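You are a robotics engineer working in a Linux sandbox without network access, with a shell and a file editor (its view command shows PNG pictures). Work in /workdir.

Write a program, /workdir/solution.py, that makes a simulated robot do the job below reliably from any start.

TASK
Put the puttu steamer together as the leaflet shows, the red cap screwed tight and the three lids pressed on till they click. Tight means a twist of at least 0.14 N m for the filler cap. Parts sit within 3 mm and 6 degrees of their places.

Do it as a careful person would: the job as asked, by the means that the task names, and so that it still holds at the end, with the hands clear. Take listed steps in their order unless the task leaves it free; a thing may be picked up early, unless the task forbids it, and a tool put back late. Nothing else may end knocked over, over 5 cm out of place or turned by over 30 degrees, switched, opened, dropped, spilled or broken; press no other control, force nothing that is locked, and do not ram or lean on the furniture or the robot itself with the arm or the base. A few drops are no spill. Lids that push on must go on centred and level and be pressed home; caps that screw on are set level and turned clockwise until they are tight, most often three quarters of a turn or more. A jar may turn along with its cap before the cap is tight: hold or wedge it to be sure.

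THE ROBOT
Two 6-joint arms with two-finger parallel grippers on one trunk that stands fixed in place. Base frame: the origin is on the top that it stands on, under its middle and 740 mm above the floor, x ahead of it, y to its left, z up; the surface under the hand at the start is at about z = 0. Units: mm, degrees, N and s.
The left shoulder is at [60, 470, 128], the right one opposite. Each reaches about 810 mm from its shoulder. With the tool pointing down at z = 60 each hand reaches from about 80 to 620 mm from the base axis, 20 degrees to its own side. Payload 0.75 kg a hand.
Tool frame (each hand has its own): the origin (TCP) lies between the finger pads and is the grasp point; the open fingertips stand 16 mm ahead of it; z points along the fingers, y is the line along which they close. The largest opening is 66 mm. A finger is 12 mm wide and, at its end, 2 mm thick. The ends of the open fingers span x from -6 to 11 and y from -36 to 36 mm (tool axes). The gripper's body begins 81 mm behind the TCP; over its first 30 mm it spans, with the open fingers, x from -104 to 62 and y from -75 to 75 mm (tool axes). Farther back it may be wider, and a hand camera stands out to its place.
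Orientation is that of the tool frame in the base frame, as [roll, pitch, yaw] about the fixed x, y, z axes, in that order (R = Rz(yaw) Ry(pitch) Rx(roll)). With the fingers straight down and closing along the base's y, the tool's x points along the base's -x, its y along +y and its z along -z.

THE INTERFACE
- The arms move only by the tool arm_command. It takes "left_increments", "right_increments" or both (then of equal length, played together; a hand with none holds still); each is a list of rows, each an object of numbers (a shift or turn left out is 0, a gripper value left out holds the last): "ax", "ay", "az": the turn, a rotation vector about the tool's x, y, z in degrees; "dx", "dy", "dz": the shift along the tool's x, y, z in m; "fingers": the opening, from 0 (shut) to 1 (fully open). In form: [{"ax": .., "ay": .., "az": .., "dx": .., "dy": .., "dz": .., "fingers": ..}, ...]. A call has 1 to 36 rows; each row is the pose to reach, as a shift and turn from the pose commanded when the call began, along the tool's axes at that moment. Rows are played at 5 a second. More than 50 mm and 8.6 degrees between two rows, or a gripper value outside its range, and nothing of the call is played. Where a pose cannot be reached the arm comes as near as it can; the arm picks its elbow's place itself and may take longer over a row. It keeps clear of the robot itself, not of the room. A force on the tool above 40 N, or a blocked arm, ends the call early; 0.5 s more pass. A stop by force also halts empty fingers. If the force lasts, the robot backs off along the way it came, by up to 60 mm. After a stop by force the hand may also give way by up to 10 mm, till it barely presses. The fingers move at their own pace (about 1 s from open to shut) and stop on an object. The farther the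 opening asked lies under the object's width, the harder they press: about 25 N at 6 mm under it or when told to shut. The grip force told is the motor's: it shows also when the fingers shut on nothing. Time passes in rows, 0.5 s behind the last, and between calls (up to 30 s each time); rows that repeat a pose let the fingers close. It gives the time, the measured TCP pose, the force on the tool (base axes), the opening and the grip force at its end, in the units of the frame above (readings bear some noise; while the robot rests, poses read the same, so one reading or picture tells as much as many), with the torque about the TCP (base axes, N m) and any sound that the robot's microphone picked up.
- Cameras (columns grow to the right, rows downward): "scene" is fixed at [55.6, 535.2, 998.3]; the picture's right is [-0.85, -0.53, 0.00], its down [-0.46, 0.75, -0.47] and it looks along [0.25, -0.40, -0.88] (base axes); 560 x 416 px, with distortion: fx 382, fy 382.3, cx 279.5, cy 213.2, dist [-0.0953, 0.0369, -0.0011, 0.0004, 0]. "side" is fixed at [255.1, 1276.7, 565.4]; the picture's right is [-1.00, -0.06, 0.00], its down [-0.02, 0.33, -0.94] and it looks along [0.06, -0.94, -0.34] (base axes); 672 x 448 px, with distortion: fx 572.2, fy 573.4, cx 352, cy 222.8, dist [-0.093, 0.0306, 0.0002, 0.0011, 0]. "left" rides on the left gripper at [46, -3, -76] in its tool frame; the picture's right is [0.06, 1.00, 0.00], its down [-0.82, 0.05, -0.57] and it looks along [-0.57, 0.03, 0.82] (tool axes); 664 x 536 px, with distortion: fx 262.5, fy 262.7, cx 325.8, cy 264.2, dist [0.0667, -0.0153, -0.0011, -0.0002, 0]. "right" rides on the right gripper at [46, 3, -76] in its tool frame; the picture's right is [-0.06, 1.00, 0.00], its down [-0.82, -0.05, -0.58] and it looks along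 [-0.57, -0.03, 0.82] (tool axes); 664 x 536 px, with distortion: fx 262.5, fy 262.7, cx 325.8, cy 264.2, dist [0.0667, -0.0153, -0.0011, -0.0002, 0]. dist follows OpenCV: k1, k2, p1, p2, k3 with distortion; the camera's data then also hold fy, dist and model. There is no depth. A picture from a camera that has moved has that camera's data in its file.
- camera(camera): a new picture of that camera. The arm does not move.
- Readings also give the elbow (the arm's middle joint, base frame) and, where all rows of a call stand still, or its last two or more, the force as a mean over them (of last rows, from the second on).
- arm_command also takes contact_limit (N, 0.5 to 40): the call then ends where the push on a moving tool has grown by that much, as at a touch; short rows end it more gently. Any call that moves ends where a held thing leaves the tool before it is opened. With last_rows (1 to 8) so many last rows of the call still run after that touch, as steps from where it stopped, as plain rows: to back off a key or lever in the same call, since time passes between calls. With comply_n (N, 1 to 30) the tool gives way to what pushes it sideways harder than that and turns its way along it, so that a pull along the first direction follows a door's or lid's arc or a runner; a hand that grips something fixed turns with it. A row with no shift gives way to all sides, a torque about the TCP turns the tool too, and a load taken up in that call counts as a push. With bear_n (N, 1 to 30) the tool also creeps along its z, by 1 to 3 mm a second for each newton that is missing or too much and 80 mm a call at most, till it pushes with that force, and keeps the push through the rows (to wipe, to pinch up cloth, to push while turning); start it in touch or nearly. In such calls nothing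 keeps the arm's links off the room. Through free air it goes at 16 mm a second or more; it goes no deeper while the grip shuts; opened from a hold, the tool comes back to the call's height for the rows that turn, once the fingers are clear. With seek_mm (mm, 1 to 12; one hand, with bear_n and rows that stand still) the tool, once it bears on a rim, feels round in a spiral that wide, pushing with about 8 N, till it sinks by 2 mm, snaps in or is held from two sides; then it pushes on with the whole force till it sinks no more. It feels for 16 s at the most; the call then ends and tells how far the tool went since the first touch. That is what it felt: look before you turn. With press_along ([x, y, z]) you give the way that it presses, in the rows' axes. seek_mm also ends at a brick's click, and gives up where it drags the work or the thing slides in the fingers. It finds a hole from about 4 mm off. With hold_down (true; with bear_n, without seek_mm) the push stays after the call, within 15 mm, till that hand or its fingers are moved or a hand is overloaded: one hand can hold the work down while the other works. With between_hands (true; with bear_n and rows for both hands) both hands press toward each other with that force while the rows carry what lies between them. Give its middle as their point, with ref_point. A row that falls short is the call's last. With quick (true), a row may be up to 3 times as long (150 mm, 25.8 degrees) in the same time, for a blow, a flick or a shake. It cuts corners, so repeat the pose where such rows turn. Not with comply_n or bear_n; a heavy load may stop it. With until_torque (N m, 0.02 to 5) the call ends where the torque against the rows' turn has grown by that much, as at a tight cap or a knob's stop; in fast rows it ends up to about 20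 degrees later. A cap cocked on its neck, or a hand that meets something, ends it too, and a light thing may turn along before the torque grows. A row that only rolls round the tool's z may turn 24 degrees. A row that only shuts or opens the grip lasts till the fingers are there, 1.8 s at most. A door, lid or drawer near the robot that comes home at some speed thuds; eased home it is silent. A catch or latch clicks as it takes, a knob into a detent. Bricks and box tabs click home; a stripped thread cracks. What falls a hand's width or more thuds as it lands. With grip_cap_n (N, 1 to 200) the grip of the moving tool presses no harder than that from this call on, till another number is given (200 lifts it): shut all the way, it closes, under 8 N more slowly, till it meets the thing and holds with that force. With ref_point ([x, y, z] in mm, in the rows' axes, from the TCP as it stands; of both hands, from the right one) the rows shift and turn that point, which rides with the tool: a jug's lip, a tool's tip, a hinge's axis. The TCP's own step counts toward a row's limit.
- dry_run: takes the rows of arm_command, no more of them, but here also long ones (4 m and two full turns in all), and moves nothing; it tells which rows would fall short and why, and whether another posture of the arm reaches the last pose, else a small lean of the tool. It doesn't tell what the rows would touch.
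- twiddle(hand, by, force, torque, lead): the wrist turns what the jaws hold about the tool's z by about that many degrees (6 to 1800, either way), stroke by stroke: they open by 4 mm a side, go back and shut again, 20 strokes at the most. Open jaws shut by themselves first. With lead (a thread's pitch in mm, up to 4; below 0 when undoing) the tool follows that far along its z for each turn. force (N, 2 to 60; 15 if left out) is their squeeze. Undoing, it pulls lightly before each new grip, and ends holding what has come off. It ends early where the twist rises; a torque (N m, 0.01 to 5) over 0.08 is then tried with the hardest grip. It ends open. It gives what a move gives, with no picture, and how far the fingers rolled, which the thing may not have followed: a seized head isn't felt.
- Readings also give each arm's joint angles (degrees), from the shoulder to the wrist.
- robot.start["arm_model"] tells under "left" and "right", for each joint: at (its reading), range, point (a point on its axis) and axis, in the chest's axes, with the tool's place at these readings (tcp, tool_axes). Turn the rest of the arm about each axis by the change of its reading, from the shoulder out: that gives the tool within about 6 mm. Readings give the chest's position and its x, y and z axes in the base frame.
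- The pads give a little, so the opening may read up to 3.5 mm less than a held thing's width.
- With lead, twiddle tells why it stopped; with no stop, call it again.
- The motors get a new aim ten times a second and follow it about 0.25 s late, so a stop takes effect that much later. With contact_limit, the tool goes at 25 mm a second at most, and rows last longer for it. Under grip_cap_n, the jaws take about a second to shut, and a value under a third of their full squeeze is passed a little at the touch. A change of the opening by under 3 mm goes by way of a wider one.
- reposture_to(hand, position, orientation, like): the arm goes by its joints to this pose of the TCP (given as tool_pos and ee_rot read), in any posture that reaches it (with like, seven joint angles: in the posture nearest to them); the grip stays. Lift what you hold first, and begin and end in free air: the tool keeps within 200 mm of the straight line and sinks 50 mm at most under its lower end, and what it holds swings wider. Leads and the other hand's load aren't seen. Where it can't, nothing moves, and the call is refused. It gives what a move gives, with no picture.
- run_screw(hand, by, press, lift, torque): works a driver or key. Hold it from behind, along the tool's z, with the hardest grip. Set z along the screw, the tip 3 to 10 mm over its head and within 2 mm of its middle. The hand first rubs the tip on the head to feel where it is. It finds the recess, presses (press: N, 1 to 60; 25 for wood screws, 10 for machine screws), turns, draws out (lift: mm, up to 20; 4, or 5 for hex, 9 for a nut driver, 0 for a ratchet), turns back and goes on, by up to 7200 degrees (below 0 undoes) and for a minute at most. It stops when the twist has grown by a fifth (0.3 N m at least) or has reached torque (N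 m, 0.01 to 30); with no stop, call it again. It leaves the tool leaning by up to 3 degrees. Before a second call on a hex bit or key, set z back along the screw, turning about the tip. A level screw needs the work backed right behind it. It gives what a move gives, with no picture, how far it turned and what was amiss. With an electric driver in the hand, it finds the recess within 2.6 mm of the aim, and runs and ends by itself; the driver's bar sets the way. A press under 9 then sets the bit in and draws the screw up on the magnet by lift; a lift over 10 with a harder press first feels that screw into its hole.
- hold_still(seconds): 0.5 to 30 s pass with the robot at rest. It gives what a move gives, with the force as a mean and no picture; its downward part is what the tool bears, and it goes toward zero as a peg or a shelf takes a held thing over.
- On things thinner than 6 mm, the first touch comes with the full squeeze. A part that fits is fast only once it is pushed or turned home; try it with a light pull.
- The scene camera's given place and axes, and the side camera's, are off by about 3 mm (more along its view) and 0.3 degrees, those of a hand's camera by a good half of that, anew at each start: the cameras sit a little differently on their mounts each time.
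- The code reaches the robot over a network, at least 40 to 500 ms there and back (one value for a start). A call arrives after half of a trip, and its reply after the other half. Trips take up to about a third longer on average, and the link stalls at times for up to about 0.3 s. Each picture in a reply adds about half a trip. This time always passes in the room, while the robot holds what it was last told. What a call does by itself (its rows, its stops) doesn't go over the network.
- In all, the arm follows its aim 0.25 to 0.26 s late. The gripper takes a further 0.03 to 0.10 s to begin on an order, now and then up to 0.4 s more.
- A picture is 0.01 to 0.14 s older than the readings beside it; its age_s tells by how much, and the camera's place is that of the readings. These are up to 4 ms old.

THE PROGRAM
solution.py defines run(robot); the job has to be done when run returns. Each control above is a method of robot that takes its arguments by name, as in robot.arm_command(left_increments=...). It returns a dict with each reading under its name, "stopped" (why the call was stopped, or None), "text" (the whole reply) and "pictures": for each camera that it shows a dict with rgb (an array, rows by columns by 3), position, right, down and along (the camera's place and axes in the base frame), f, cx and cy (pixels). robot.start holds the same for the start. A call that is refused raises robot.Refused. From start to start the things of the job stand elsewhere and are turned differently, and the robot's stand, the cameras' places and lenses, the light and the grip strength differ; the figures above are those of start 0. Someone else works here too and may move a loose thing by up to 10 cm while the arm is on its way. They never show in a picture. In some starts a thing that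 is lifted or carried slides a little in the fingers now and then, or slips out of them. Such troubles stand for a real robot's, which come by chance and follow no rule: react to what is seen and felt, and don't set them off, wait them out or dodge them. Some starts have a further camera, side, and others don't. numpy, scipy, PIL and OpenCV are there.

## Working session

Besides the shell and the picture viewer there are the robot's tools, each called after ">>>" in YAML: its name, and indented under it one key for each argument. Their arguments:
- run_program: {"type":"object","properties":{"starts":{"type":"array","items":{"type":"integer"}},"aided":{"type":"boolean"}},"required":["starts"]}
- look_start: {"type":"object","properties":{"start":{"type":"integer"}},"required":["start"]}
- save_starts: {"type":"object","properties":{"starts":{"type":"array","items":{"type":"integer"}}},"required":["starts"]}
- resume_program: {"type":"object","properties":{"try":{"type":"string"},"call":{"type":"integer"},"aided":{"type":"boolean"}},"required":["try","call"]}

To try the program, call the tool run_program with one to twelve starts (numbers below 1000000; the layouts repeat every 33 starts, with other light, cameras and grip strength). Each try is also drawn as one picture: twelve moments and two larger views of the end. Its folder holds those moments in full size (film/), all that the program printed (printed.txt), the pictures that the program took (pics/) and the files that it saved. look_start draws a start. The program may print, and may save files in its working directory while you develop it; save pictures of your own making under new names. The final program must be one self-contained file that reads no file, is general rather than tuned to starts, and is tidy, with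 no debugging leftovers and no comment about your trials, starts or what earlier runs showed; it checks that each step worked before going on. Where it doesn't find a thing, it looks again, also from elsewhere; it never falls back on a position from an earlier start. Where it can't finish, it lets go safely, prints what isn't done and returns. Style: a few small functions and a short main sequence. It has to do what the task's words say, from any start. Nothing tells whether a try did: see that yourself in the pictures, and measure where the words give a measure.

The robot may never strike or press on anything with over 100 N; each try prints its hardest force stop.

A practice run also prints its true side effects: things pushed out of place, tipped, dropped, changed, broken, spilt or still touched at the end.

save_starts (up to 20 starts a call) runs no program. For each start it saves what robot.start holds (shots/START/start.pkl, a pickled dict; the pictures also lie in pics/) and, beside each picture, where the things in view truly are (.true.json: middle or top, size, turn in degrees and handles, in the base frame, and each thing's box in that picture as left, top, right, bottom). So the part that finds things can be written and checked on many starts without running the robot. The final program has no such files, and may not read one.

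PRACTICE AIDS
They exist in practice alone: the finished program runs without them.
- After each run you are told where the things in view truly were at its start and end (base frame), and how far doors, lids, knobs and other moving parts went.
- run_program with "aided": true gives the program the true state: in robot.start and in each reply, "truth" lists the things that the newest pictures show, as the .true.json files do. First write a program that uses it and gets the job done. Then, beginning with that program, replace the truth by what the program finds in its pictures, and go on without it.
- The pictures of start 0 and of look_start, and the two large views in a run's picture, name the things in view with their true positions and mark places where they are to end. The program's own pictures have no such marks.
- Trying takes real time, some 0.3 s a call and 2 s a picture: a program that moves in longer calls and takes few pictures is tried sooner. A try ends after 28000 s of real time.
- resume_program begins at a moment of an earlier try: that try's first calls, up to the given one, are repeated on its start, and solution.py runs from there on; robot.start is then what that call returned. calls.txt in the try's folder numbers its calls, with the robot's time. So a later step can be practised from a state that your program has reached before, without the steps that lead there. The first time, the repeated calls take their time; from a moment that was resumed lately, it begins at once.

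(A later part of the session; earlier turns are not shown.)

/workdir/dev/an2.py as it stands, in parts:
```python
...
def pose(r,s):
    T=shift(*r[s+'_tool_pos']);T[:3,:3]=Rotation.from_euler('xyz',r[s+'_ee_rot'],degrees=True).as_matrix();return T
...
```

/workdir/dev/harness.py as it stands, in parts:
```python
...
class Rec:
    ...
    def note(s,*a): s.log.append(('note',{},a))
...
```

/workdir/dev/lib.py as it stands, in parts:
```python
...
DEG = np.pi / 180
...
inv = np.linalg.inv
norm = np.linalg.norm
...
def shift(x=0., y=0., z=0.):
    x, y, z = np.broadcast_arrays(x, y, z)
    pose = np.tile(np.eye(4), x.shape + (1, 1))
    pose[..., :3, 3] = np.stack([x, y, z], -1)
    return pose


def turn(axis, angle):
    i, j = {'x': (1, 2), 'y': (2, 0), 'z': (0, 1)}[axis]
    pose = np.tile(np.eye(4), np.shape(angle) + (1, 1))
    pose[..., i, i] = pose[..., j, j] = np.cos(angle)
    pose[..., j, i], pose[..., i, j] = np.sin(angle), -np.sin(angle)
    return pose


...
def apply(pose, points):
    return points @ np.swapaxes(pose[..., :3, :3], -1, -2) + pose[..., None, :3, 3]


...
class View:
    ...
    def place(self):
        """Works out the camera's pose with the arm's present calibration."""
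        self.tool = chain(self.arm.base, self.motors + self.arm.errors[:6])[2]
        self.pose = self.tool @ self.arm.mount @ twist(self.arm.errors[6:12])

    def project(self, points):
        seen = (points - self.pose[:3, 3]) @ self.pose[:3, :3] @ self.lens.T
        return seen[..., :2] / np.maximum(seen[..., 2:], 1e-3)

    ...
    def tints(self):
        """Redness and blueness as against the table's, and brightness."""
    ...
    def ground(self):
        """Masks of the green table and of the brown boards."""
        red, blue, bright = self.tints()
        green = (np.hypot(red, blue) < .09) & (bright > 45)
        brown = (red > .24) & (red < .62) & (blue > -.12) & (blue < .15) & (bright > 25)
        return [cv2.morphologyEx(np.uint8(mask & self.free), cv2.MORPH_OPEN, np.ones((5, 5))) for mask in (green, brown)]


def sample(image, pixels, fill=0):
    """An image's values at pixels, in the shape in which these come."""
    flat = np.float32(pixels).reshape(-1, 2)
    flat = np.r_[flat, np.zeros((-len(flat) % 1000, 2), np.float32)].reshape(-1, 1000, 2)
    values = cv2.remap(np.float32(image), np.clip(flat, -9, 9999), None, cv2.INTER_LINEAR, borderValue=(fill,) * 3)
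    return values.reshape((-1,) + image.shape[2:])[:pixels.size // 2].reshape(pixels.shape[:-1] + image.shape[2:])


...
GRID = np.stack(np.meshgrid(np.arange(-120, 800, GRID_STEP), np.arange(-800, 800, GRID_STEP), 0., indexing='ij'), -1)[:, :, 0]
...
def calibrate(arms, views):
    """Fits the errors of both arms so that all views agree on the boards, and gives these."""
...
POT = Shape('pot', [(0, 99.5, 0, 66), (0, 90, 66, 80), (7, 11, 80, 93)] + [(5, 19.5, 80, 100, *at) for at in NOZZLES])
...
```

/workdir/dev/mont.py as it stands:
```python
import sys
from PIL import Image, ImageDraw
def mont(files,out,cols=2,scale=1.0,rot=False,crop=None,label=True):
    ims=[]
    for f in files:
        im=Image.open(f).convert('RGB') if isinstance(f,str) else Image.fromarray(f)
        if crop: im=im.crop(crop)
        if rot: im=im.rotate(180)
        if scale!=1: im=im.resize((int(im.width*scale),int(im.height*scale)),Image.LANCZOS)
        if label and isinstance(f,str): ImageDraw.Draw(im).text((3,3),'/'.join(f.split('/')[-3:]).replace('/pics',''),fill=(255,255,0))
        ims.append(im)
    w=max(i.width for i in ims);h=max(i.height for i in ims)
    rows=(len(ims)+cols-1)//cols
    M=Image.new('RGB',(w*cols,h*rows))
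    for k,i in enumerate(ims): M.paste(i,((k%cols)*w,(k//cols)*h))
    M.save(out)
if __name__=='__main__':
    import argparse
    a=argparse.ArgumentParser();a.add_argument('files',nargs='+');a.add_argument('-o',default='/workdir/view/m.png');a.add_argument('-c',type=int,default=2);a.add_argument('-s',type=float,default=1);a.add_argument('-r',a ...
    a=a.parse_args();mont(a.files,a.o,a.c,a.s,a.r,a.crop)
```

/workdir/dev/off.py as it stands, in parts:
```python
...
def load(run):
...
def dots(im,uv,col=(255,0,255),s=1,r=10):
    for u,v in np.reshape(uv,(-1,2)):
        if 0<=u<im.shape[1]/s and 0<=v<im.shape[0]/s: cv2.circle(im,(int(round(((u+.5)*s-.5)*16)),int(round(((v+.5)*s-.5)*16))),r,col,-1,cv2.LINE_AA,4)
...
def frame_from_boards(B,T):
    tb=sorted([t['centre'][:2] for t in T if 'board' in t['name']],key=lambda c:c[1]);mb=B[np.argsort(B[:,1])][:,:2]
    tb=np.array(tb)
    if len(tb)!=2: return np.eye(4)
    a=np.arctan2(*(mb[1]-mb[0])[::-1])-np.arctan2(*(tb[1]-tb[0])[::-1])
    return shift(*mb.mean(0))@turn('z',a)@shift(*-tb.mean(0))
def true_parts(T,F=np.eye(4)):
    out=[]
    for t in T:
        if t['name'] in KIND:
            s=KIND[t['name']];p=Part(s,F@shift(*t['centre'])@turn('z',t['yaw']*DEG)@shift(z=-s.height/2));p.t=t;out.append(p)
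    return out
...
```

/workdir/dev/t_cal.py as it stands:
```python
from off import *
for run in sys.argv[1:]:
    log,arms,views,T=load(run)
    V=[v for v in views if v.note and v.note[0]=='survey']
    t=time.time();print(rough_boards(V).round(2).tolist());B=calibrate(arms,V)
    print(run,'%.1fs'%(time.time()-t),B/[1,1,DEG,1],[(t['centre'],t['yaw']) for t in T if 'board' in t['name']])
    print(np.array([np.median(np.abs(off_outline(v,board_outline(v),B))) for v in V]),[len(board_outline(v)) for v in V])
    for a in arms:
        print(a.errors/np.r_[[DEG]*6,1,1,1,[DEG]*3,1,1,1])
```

>>> run_program:
  starts: [0,2,3,4]
  aided: true

```text
start 0: the program ran to its end; ended at 100 s after 44 calls; force stops 0; side effects: none; picture: runs/009_start0/film.png
truly, at the start (base frame, mm): puttu steamer middle [324.0, -46.0, 50.0], turned 162.0 degrees; puttu tube middle [377.0, 431.0, 63.0], turned 50.0 degrees; stemmed sieve middle [294.0, -336.0, 56.0], turned -153.0 degrees; coir grip middle [232.0, 405.0, 28.0], turned -43.0 degrees; puttu tube middle [438.0, 142.0, 75.0], turned -165.0 degrees; stemmed sieve middle [303.0, -527.0, 44.0], turned -105.0 degrees; coir grip middle [365.0, 255.0, 32.0], turned -70.0 degrees; puttu tube middle [675.0, 263.0, 28.0], turned -92.0 degrees; stemmed sieve middle [406.0, -262.0, 56.0], turned 156.0 degrees; coir grip middle [196.0, 164.0, 27.0], turned 34.0 degrees; filler cap middle [220.0, -373.0, 22.0], turned 179.0 degrees; vented lid middle [307.0, -453.0, 28.0], turned -95.0 degrees; vented lid middle [552.0, -344.0, 16.0], turned -149.0 degrees; vented lid middle [408.0, -527.0, 22.0], turned 39.0 degrees; tube board middle [372.0, 255.0, 6.0], turned -90.0 degrees; steamer leaflet middle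 [647.0, -62.0, 133.0], turned -89.0 degrees
truly, at the end (base frame, mm): puttu steamer middle [324.0, -46.0, 50.0], turned 162.0 degrees; puttu tube middle [377.0, 431.0, 63.0], turned 50.0 degrees; stemmed sieve middle [294.0, -336.0, 56.0], turned -153.0 degrees; coir grip middle [232.0, 405.0, 28.0], turned -43.0 degrees; puttu tube middle [438.0, 142.0, 75.0], turned -165.0 degrees; stemmed sieve middle [303.0, -527.0, 44.0], turned -105.0 degrees; coir grip middle [365.0, 255.0, 32.0], turned -70.0 degrees; puttu tube middle [675.0, 263.0, 28.0], turned -92.0 degrees; stemmed sieve middle [406.0, -262.0, 56.0], turned 156.0 degrees; coir grip middle [196.0, 164.0, 27.0], turned 34.0 degrees; filler cap middle [220.0, -373.0, 22.0], turned 179.0 degrees; vented lid middle [307.0, -453.0, 28.0], turned -95.0 degrees; vented lid middle [552.0, -344.0, 16.0], turned -149.0 degrees; vented lid middle [408.0, -527.0, 22.0], turned 39.0 degrees; sieve board middle [367.0, -354.0, 6.0], turned -89.0 degrees; tube board middle [372.0, 255.0, 6.0], turned -90.0 degrees

start 2: the program ran to its end; ended at 92 s after 44 calls; force stops 0; side effects: none; picture: runs/009_start2/film.png
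truly, at the start (base frame, mm): puttu steamer middle [397.0, 52.0, 50.0], turned -90.0 degrees; puttu tube middle [434.0, 253.0, 75.0], turned -45.0 degrees; stemmed sieve middle [469.0, -119.0, 56.0], turned -84.0 degrees; coir grip middle [319.0, 334.0, 32.0], turned 162.0 degrees; puttu tube middle [141.0, 69.0, 28.0], turned -33.0 degrees; stemmed sieve middle [610.0, -264.0, 13.0], turned 97.0 degrees; coir grip middle [472.0, 430.0, 32.0], turned -11.0 degrees; puttu tube middle [213.0, 281.0, 75.0], turned 35.0 degrees; stemmed sieve middle [396.0, -218.0, 56.0], turned 47.0 degrees; coir grip middle [314.0, 532.0, 20.0], turned -147.0 degrees; filler cap middle [229.0, -77.0, 10.0], turned -81.0 degrees; vented lid middle [322.0, -405.0, 23.0], turned -16.0 degrees; vented lid middle [275.0, -160.0, 28.0], turned 8.0 degrees; vented lid middle [170.0, -162.0, 16.0], turned -168.0 degrees; tube board middle [357.0, 349.0, 6.0], turned -90.0 degrees; sieve board middle [372.0, -245.0, 6.0], turned -90.0 degrees
truly, at the end (base frame, mm): puttu steamer middle [397.0, 52.0, 50.0], turned -90.0 degrees; puttu tube middle [434.0, 253.0, 75.0], turned -45.0 degrees; stemmed sieve middle [469.0, -119.0, 56.0], turned -84.0 degrees; coir grip middle [319.0, 334.0, 32.0], turned 162.0 degrees; puttu tube middle [141.0, 69.0, 28.0], turned -33.0 degrees; stemmed sieve middle [610.0, -264.0, 13.0], turned 97.0 degrees; coir grip middle [472.0, 430.0, 32.0], turned -11.0 degrees; puttu tube middle [213.0, 281.0, 75.0], turned 35.0 degrees; stemmed sieve middle [396.0, -218.0, 56.0], turned 47.0 degrees; coir grip middle [314.0, 532.0, 20.0], turned -147.0 degrees; filler cap middle [229.0, -77.0, 10.0], turned -81.0 degrees; vented lid middle [322.0, -405.0, 23.0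], turned -16.0 degrees; vented lid middle [275.0, -160.0, 28.0], turned 8.0 degrees; vented lid middle [170.0, -162.0, 16.0], turned -168.0 degrees; tube board middle [357.0, 349.0, 6.0], turned -90.0 degrees; sieve board middle [372.0, -245.0, 6.0], turned -90.0 degrees

start 3: the program ran to its end; ended at 103 s after 44 calls; force stops 0; side effects: none; picture: runs/009_start3/film.png
truly, at the start (base frame, mm): puttu steamer middle [322.0, -45.0, 50.0], turned -90.0 degrees; puttu tube middle [438.0, 543.0, 28.0], turned -58.0 degrees; stemmed sieve middle [390.0, -238.0, 56.0], turned 89.0 degrees; coir grip middle [203.0, 412.0, 29.0], turned 52.0 degrees; puttu tube middle [37.0, 249.0, 28.0], turned 84.0 degrees; stemmed sieve middle [220.0, -238.0, 56.0], turned -148.0 degrees; coir grip middle [157.0, 127.0, 28.0], turned 33.0 degrees; puttu tube middle [402.0, 273.0, 75.0], turned 149.0 degrees; stemmed sieve middle [207.0, -435.0, 56.0], turned -14.0 degrees; coir grip middle [154.0, -41.0, 20.0], turned -176.0 degrees; filler cap middle [171.0, -329.0, 22.0], turned 10.0 degrees; vented lid middle [440.0, -357.0, 28.0], turned -159.0 degrees; vented lid middle [438.0, -466.0, 28.0], turned 96.0 degrees; vented lid middle [305.0, -499.0, 25.0], turned 105.0 degrees; tube board middle [322.0, 255.0, 6.0], turned -90.0 degrees; sieve board middle [322.0, -345.0, 6.0], turned -90.0 degrees
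truly, at the end (base frame, mm): puttu steamer middle [322.0, -45.0, 50.0], turned -90.0 degrees; puttu tube middle [438.0, 543.0, 28.0], turned -58.0 degrees; stemmed sieve middle [390.0, -238.0, 56.0], turned 89.0 degrees; coir grip middle [203.0, 412.0, 29.0], turned 52.0 degrees; puttu tube middle [37.0, 249.0, 28.0], turned 84.0 degrees; stemmed sieve middle [220.0, -238.0, 56.0], turned -148.0 degrees; coir grip middle [157.0, 127.0, 28.0], turned 33.0 degrees; puttu tube middle [402.0, 273.0, 75.0], turned 149.0 degrees; stemmed sieve middle [207.0, -435.0, 56.0], turned -14.0 degrees; coir grip middle [154.0, -41.0, 20.0], turned -176.0 degrees; filler cap middle [171.0, -329.0, 22.0], turned 10.0 degrees; vented lid middle [440.0, -357.0, 28.0], turned -159.0 degrees; vented lid middle [438.0, -466.0, 28.0], turned 96.0 degrees; vented lid middle [305.0, -499.0, 25.0], turned 105.0 degrees; sieve board middle [322.0, -345.0, 6.0], turned -90.0 degrees; tube board middle [322.0, 255.0, 6.0], turned -90.0 degrees

start 4: the program ran to its end; ended at 95 s after 44 calls; force stops 0; side effects: none; picture: runs/009_start4/film.png
truly, at the start (base frame, mm): puttu steamer middle [355.0, -29.0, 50.0], turned -95.0 degrees; puttu tube middle [472.0, 367.0, 75.0], turned -85.0 degrees; stemmed sieve middle [451.0, -334.0, 56.0], turned -55.0 degrees; coir grip middle [219.0, 386.0, 32.0], turned 164.0 degrees; puttu tube middle [488.0, 271.0, 75.0], turned 92.0 degrees; stemmed sieve middle [256.0, -454.0, 56.0], turned 27.0 degrees; coir grip middle [164.0, 183.0, 20.0], turned 145.0 degrees; puttu tube middle [285.0, 273.0, 75.0], turned 44.0 degrees; stemmed sieve middle [593.0, -361.0, 13.0], turned 99.0 degrees; coir grip middle [420.0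, 459.0, 20.0], turned 21.0 degrees; filler cap middle [227.0, -396.0, 22.0], turned 98.0 degrees; vented lid middle [215.0, -284.0, 28.0], turned -178.0 degrees; vented lid middle [541.0, -442.0, 23.0], turned -100.0 degrees; vented lid middle [417.0, -460.0, 28.0], turned 83.0 degrees; tube board middle [363.0, 281.0, 6.0], turned -91.0 degrees; steamer leaflet middle [643.0, 51.0, 133.0], turned -89.0 degrees
truly, at the end (base frame, mm): puttu steamer middle [355.0, -29.0, 50.0], turned -95.0 degrees; puttu tube middle [472.0, 367.0, 75.0], turned -85.0 degrees; stemmed sieve middle [451.0, -334.0, 56.0], turned -55.0 degrees; coir grip middle [219.0, 386.0, 32.0], turned 164.0 degrees; puttu tube middle [488.0, 271.0, 75.0], turned 92.0 degrees; stemmed sieve middle [256.0, -454.0, 56.0], turned 27.0 degrees; coir grip middle [164.0, 183.0, 20.0], turned 145.0 degrees; puttu tube middle [285.0, 273.0, 75.0], turned 44.0 degrees; stemmed sieve middle [593.0, -361.0, 13.0], turned 99.0 degrees; coir grip middle [420.0, 459.0, 20.0], turned 21.0 degrees; filler cap middle [227.0, -396.0, 22.0], turned 98.0 degrees; vented lid middle [215.0, -284.0, 28.0], turned -178.0 degrees; vented lid middle [541.0, -442.0, 23.0], turned -100.0 degrees; vented lid middle [417.0, -460.0, 28.0], turned 83.0 degrees; sieve board middle [362.0, -339.0, 6.0], turned -87.0 degrees; tube board middle [363.0, 281.0, 6.0], turned -91.0 degrees
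```

```bash
cd /workdir/dev; ls ../runs; python3 t_cal.py $(ls ../runs | grep ^009) 2>&1 | grep -v Warn; cd ..; python3 dev/mont.py $(ls runs/009_start2/pics/*.png | tail -20) -c 5 -s 0.45 -o view/a.png
```

```text
003_start2
004_start0
005_start1
005_start19
005_start8
006_start2
006_start3
006_start5
006_start7
007_start3
007_start4
008_start3
008_start4
009_start0
009_start2
009_start3
009_start4
[[385.16, -361.48, 0.04, 0.0], [360.0, 232.0, 1.57, 0.0]]
009_start0 7.7s [[ 362.96 -355.7     0.63    4.99]
 [ 371.2   254.43   89.66   -4.99]] [([372.0, 255.0, 6.0], -90.0), ([367.0, -354.0, 6.0], -89.0)]
[0.43 0.23 0.25 0.19 0.14 0.11 0.12 0.22 0.38 0.19 0.25 0.17 0.2  0.15 0.34 0.15 0.13 0.16 0.19 0.21] [130, 101, 141, 198, 127, 124, 183, 74, 113, 76, 137, 99, 79, 162, 120, 140, 163, 91, 125, 97]
[-1.56  0.08  0.01  3.49 -0.68 -0.2   0.63  1.59 -3.59 -0.01 -0.04 -0.04 -0.89 -0.34  1.25]
[-0.77 -0.33  0.03  1.13  2.07  2.96  0.17 -1.28 -2.11 -0.08 -0.15 -0.07  0.89  0.34 -0.65]
[[364.08, 369.09, 0.02, 0.0], [371.09, -249.17, 1.52, 0.0]]
009_start2 7.1s [[ 359.76  350.15    0.74    5.07]
 [ 377.23 -244.21   90.28   -4.8 ]] [([357.0, 349.0, 6.0], -90.0), ([372.0, -245.0, 6.0], -90.0)]
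[0.24 0.2  0.2  0.19 0.17 0.15 0.16 0.2  0.24 0.17 0.11 0.11 0.18 0.24 0.26 0.18 0.22 0.13 0.2  0.18] [119, 120, 93, 164, 127, 147, 147, 108, 151, 122, 138, 89, 107, 195, 115, 147, 168, 63, 94, 97]
[ 1.5  -0.09 -0.17 -3.55 -0.21 -1.58 -0.38  1.57 -2.13  0.15 -0.01 -0.02  0.57  1.65  0.98]
[-0.01 -0.39  0.12  1.05 -1.94 -2.84  0.43 -0.59 -2.49 -0.01 -0.03 -0.06 -0.57 -1.65 -0.24]
[[316.18, 234.2, 1.55, 0.0], [317.28, -358.36, 1.54, 0.0]]
009_start3 7.3s [[ 319.12  257.58   90.07   -5.14]
 [ 320.04 -344.17   90.16   -4.96]] [([322.0, 255.0, 6.0], -90.0), ([322.0, -345.0, 6.0], -90.0)]
[0.27 0.36 0.22 0.2  0.28 0.27 0.22 0.17 0.33 0.2  0.09 0.18 0.07 0.14 0.28 0.22 0.08 0.08 0.19 0.13] [134, 100, 122, 163, 114, 120, 174, 94, 146, 125, 117, 84, 89, 152, 92, 127, 153, 80, 112, 98]
[-0.82  0.31  0.11  2.54  0.07  1.07  1.73  0.7   2.5   0.13  0.04  0.02 -0.44 -0.24  1.01]
[-0.33 -0.23  0.26  1.08  0.51 -0.1   1.09 -0.25  2.19  0.18  0.02 -0.    0.44  0.24  0.33]
[[355.5, 262.0, 1.57, 0.0], [367.71, -347.6, 0.07, 0.0]]
009_start4 6.8s [[ 362.27  283.34   -1.09    4.93]
 [ 360.36 -337.43    2.87    4.9 ]] [([363.0, 281.0, 6.0], -91.0), ([362.0, -339.0, 6.0], -87.0)]
[0.5  0.32 0.18 0.18 0.21 0.16 0.22 0.25 0.28 0.27 0.12 0.08 0.11 0.19 0.17 0.19 0.16 0.13 0.21 0.2 ] [148, 133, 119, 172, 110, 126, 172, 87, 109, 102, 135, 105, 84, 163, 123, 141, 142, 83, 105, 95]
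[-1.01  0.06 -0.04  3.07 -0.06  1.99  2.57  1.03 -2.07  0.01  0.04  0.03 -0.6  -0.37  0.42]
[-0.57 -0.3   0.48  1.66  0.06  2.09  0.61  0.19 -3.13  0.1   0.03  0.04  0.6   0.37  1.01]
```

View /workdir/view/a.png

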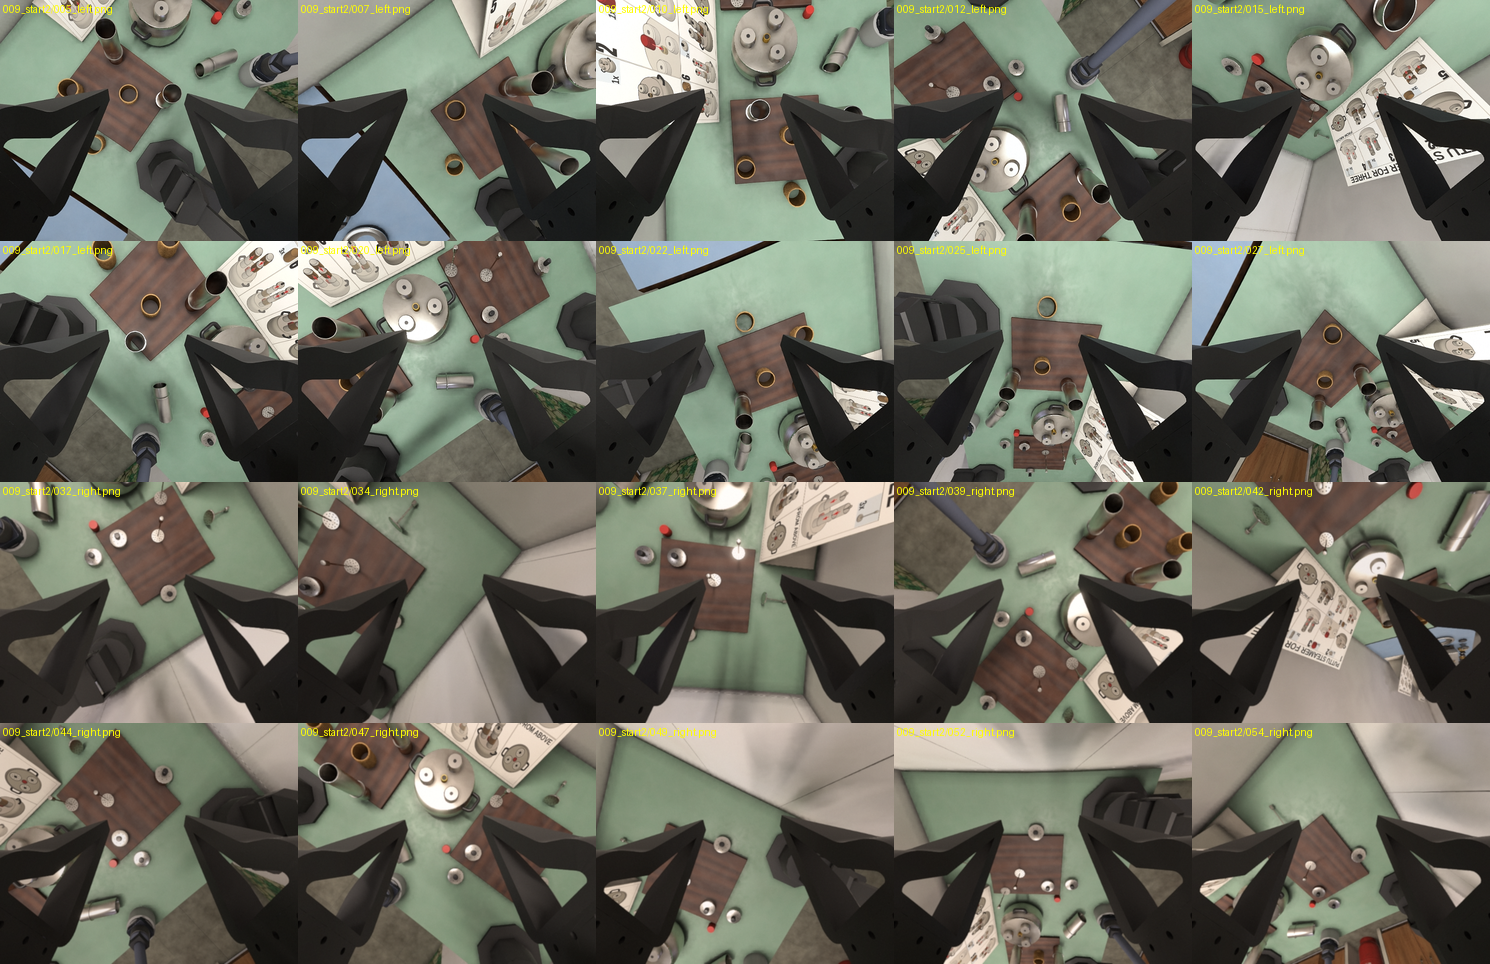

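```bash
cd /workdir/dev; cat >> off.py <<'EOF'
def calibrated(run):
    import os
    log,arms,views,T=load(run)
    V=[v for v in views if v.note and v.note[0]=='survey'] or views[:20]
    f='/workdir/runs/'+run+'/cal.pkl'
    if os.path.exists(f):
        E,B=pickle.load(open(f,'rb'))
        for a,e in zip(arms,E): a.errors=e
        for v in V: v.tints()
    else:
        B=calibrate(arms,V[:20]);pickle.dump(([a.errors for a in arms],B),open(f,'wb'))
    for v in views: v.place()
    return log,arms,views,T,V,B
EOF
cat > t_map.py <<'EOF'
from off import *
ims=[]
for run in sys.argv[1:]:
    log,arms,views,T,V,B=calibrated(run)
    G=GRID.copy()
    for x,y,yaw,s in B:
        p=np.abs(apply(inv(shift(x,y)@turn('z',yaw)),G)[...,:2])-[150+s,150-s];G[p.max(-1)<0,2]=12
    num=0;den=0;gr=0;C=[]
    for v in V:
        uv=v.project(G);d=G-v.pose[:3,3];w=sample(v.free,uv)*np.clip(1.5-norm(d[...,:2],axis=-1)/-d[...,2],0,1)
        g,b=v.ground();gr=gr+w*np.where(G[...,2]>1,sample(b,uv),sample(g,uv));den=den+w
        c=sample(v.rgb,uv);c[w<.3]=np.nan;C.append(c)
    med=np.nan_to_num(np.nanmedian(C,0)).astype(np.uint8)
    fr=(255*gr/(den+1e-6)).astype(np.uint8)
    ims+=[cv2.resize(im[::-1,::-1],None,fx=1.4,fy=1.4) for im in (med,np.stack([fr]*3,-1))]
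mont(ims,'../view/a.png',2)
EOF
python3 t_map.py 009_start0 009_start2 009_start4 2>&1 | grep -v -i Warn
```

```text
  med=np.nan_to_num(np.nanmedian(C,0)).astype(np.uint8)
```

View /workdir/view/a.png

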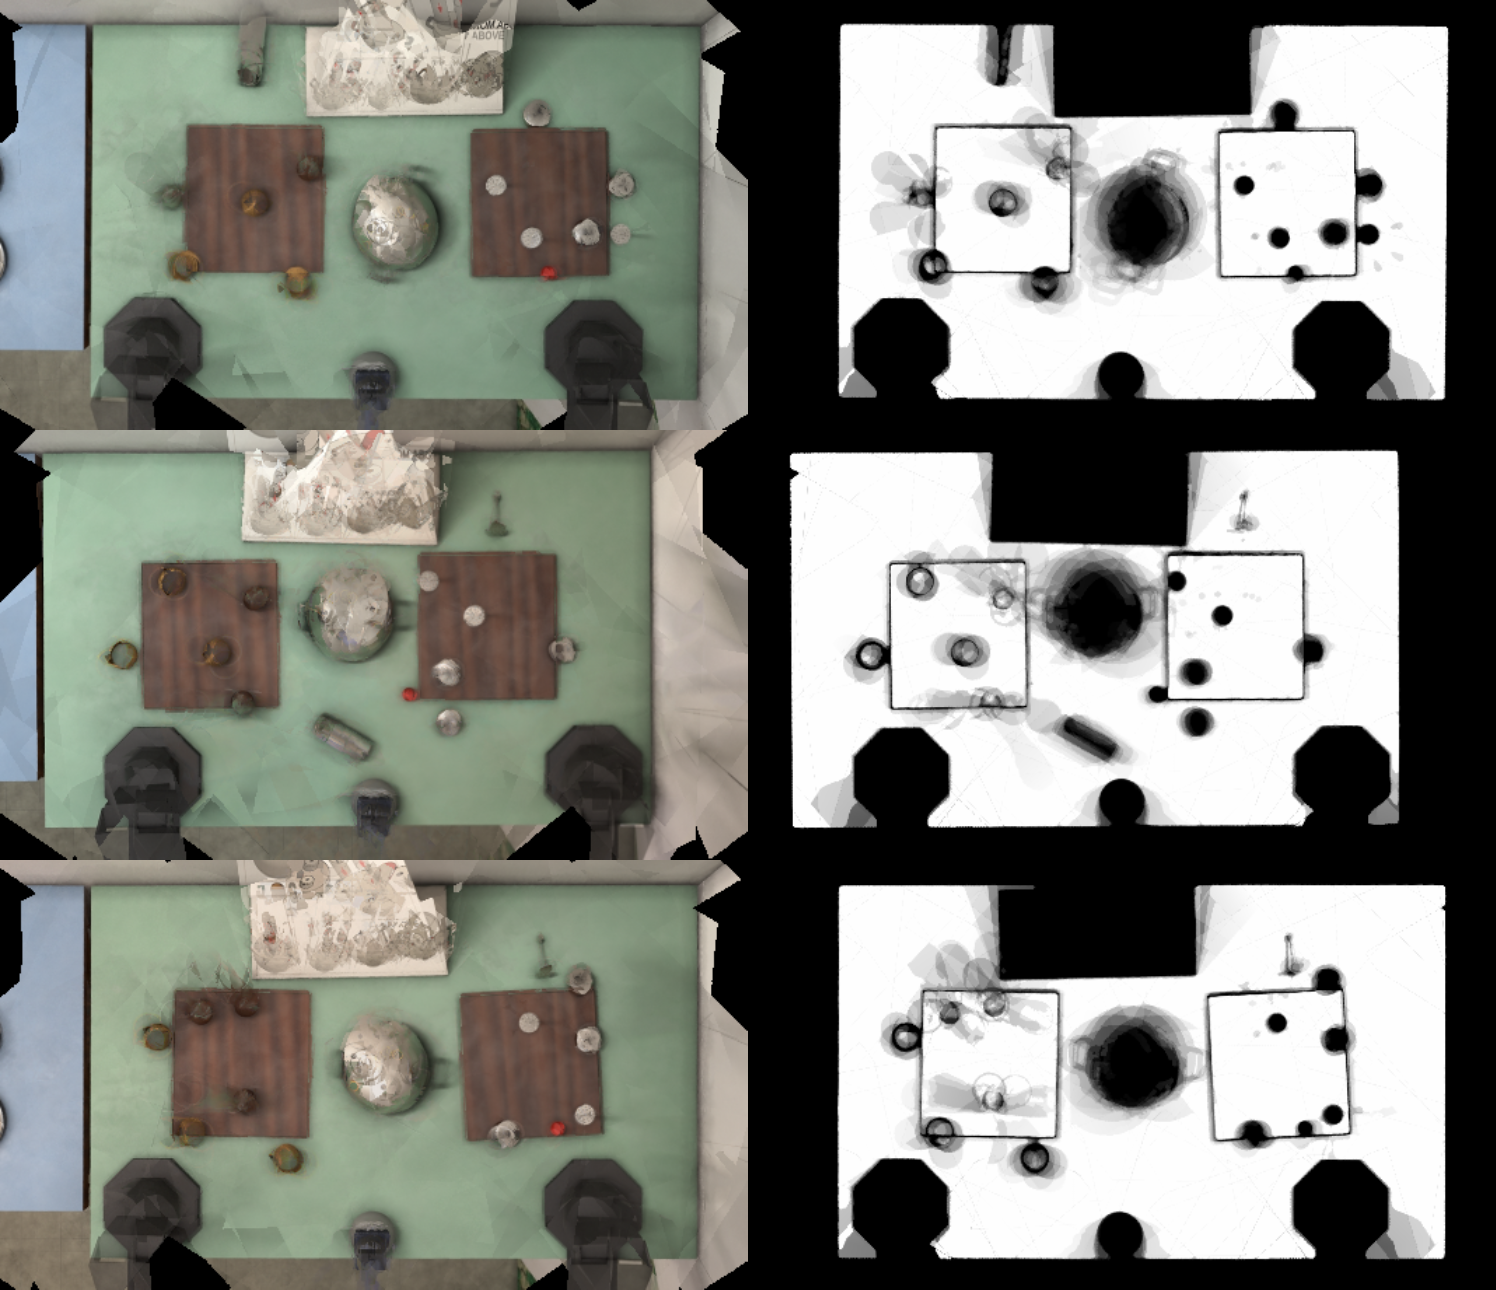

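```bash
cd /workdir/dev; cat > t_leaf.py <<'EOF'
from off import *
log,arms,views,T,V,B=calibrated('009_start2')
F=frame_from_boards(B,T);t=[t for t in T if 'leaflet' in t['name']][0];print(t)
L=F@shift(*t['centre'][:2])@turn('z',(t['yaw']+90)*DEG)
k=np.linspace(0,1,25)[:,None]
def seg(a,b): return np.array(a)*(1-k)+np.array(b)*k
X=apply(L,np.concatenate([seg((-96,s,0),(60,s,265)) for s in(210,-210)]+[seg((60,210,265),(60,-210,265))]))
pot=[p for p in true_parts(T,F) if p.shape is POT][0]
H=apply(pot.pose,np.concatenate([seg((s*130,-30,60),(s*130,30,60)) for s in(1,-1)]))
ims=[]
for i in(4,14,8,6,17,2):
    v=V[i];im=v.rgb.copy();dots(im,v.project(X));dots(im,v.project(H),(0,0,255));ims.append(im)
mont(ims,'../view/a.png',3)
EOF
python3 t_leaf.py 2>&1 | grep -v -i Warn
```

```text
{'name': 'steamer leaflet', 'centre': [646.0, 67.0, 133.0], 'size': [420.0, 193.0, 265.0], 'yaw': -92.0, 'tilt': 0, 'foot_top_z': [0.0, 265.0]}
```

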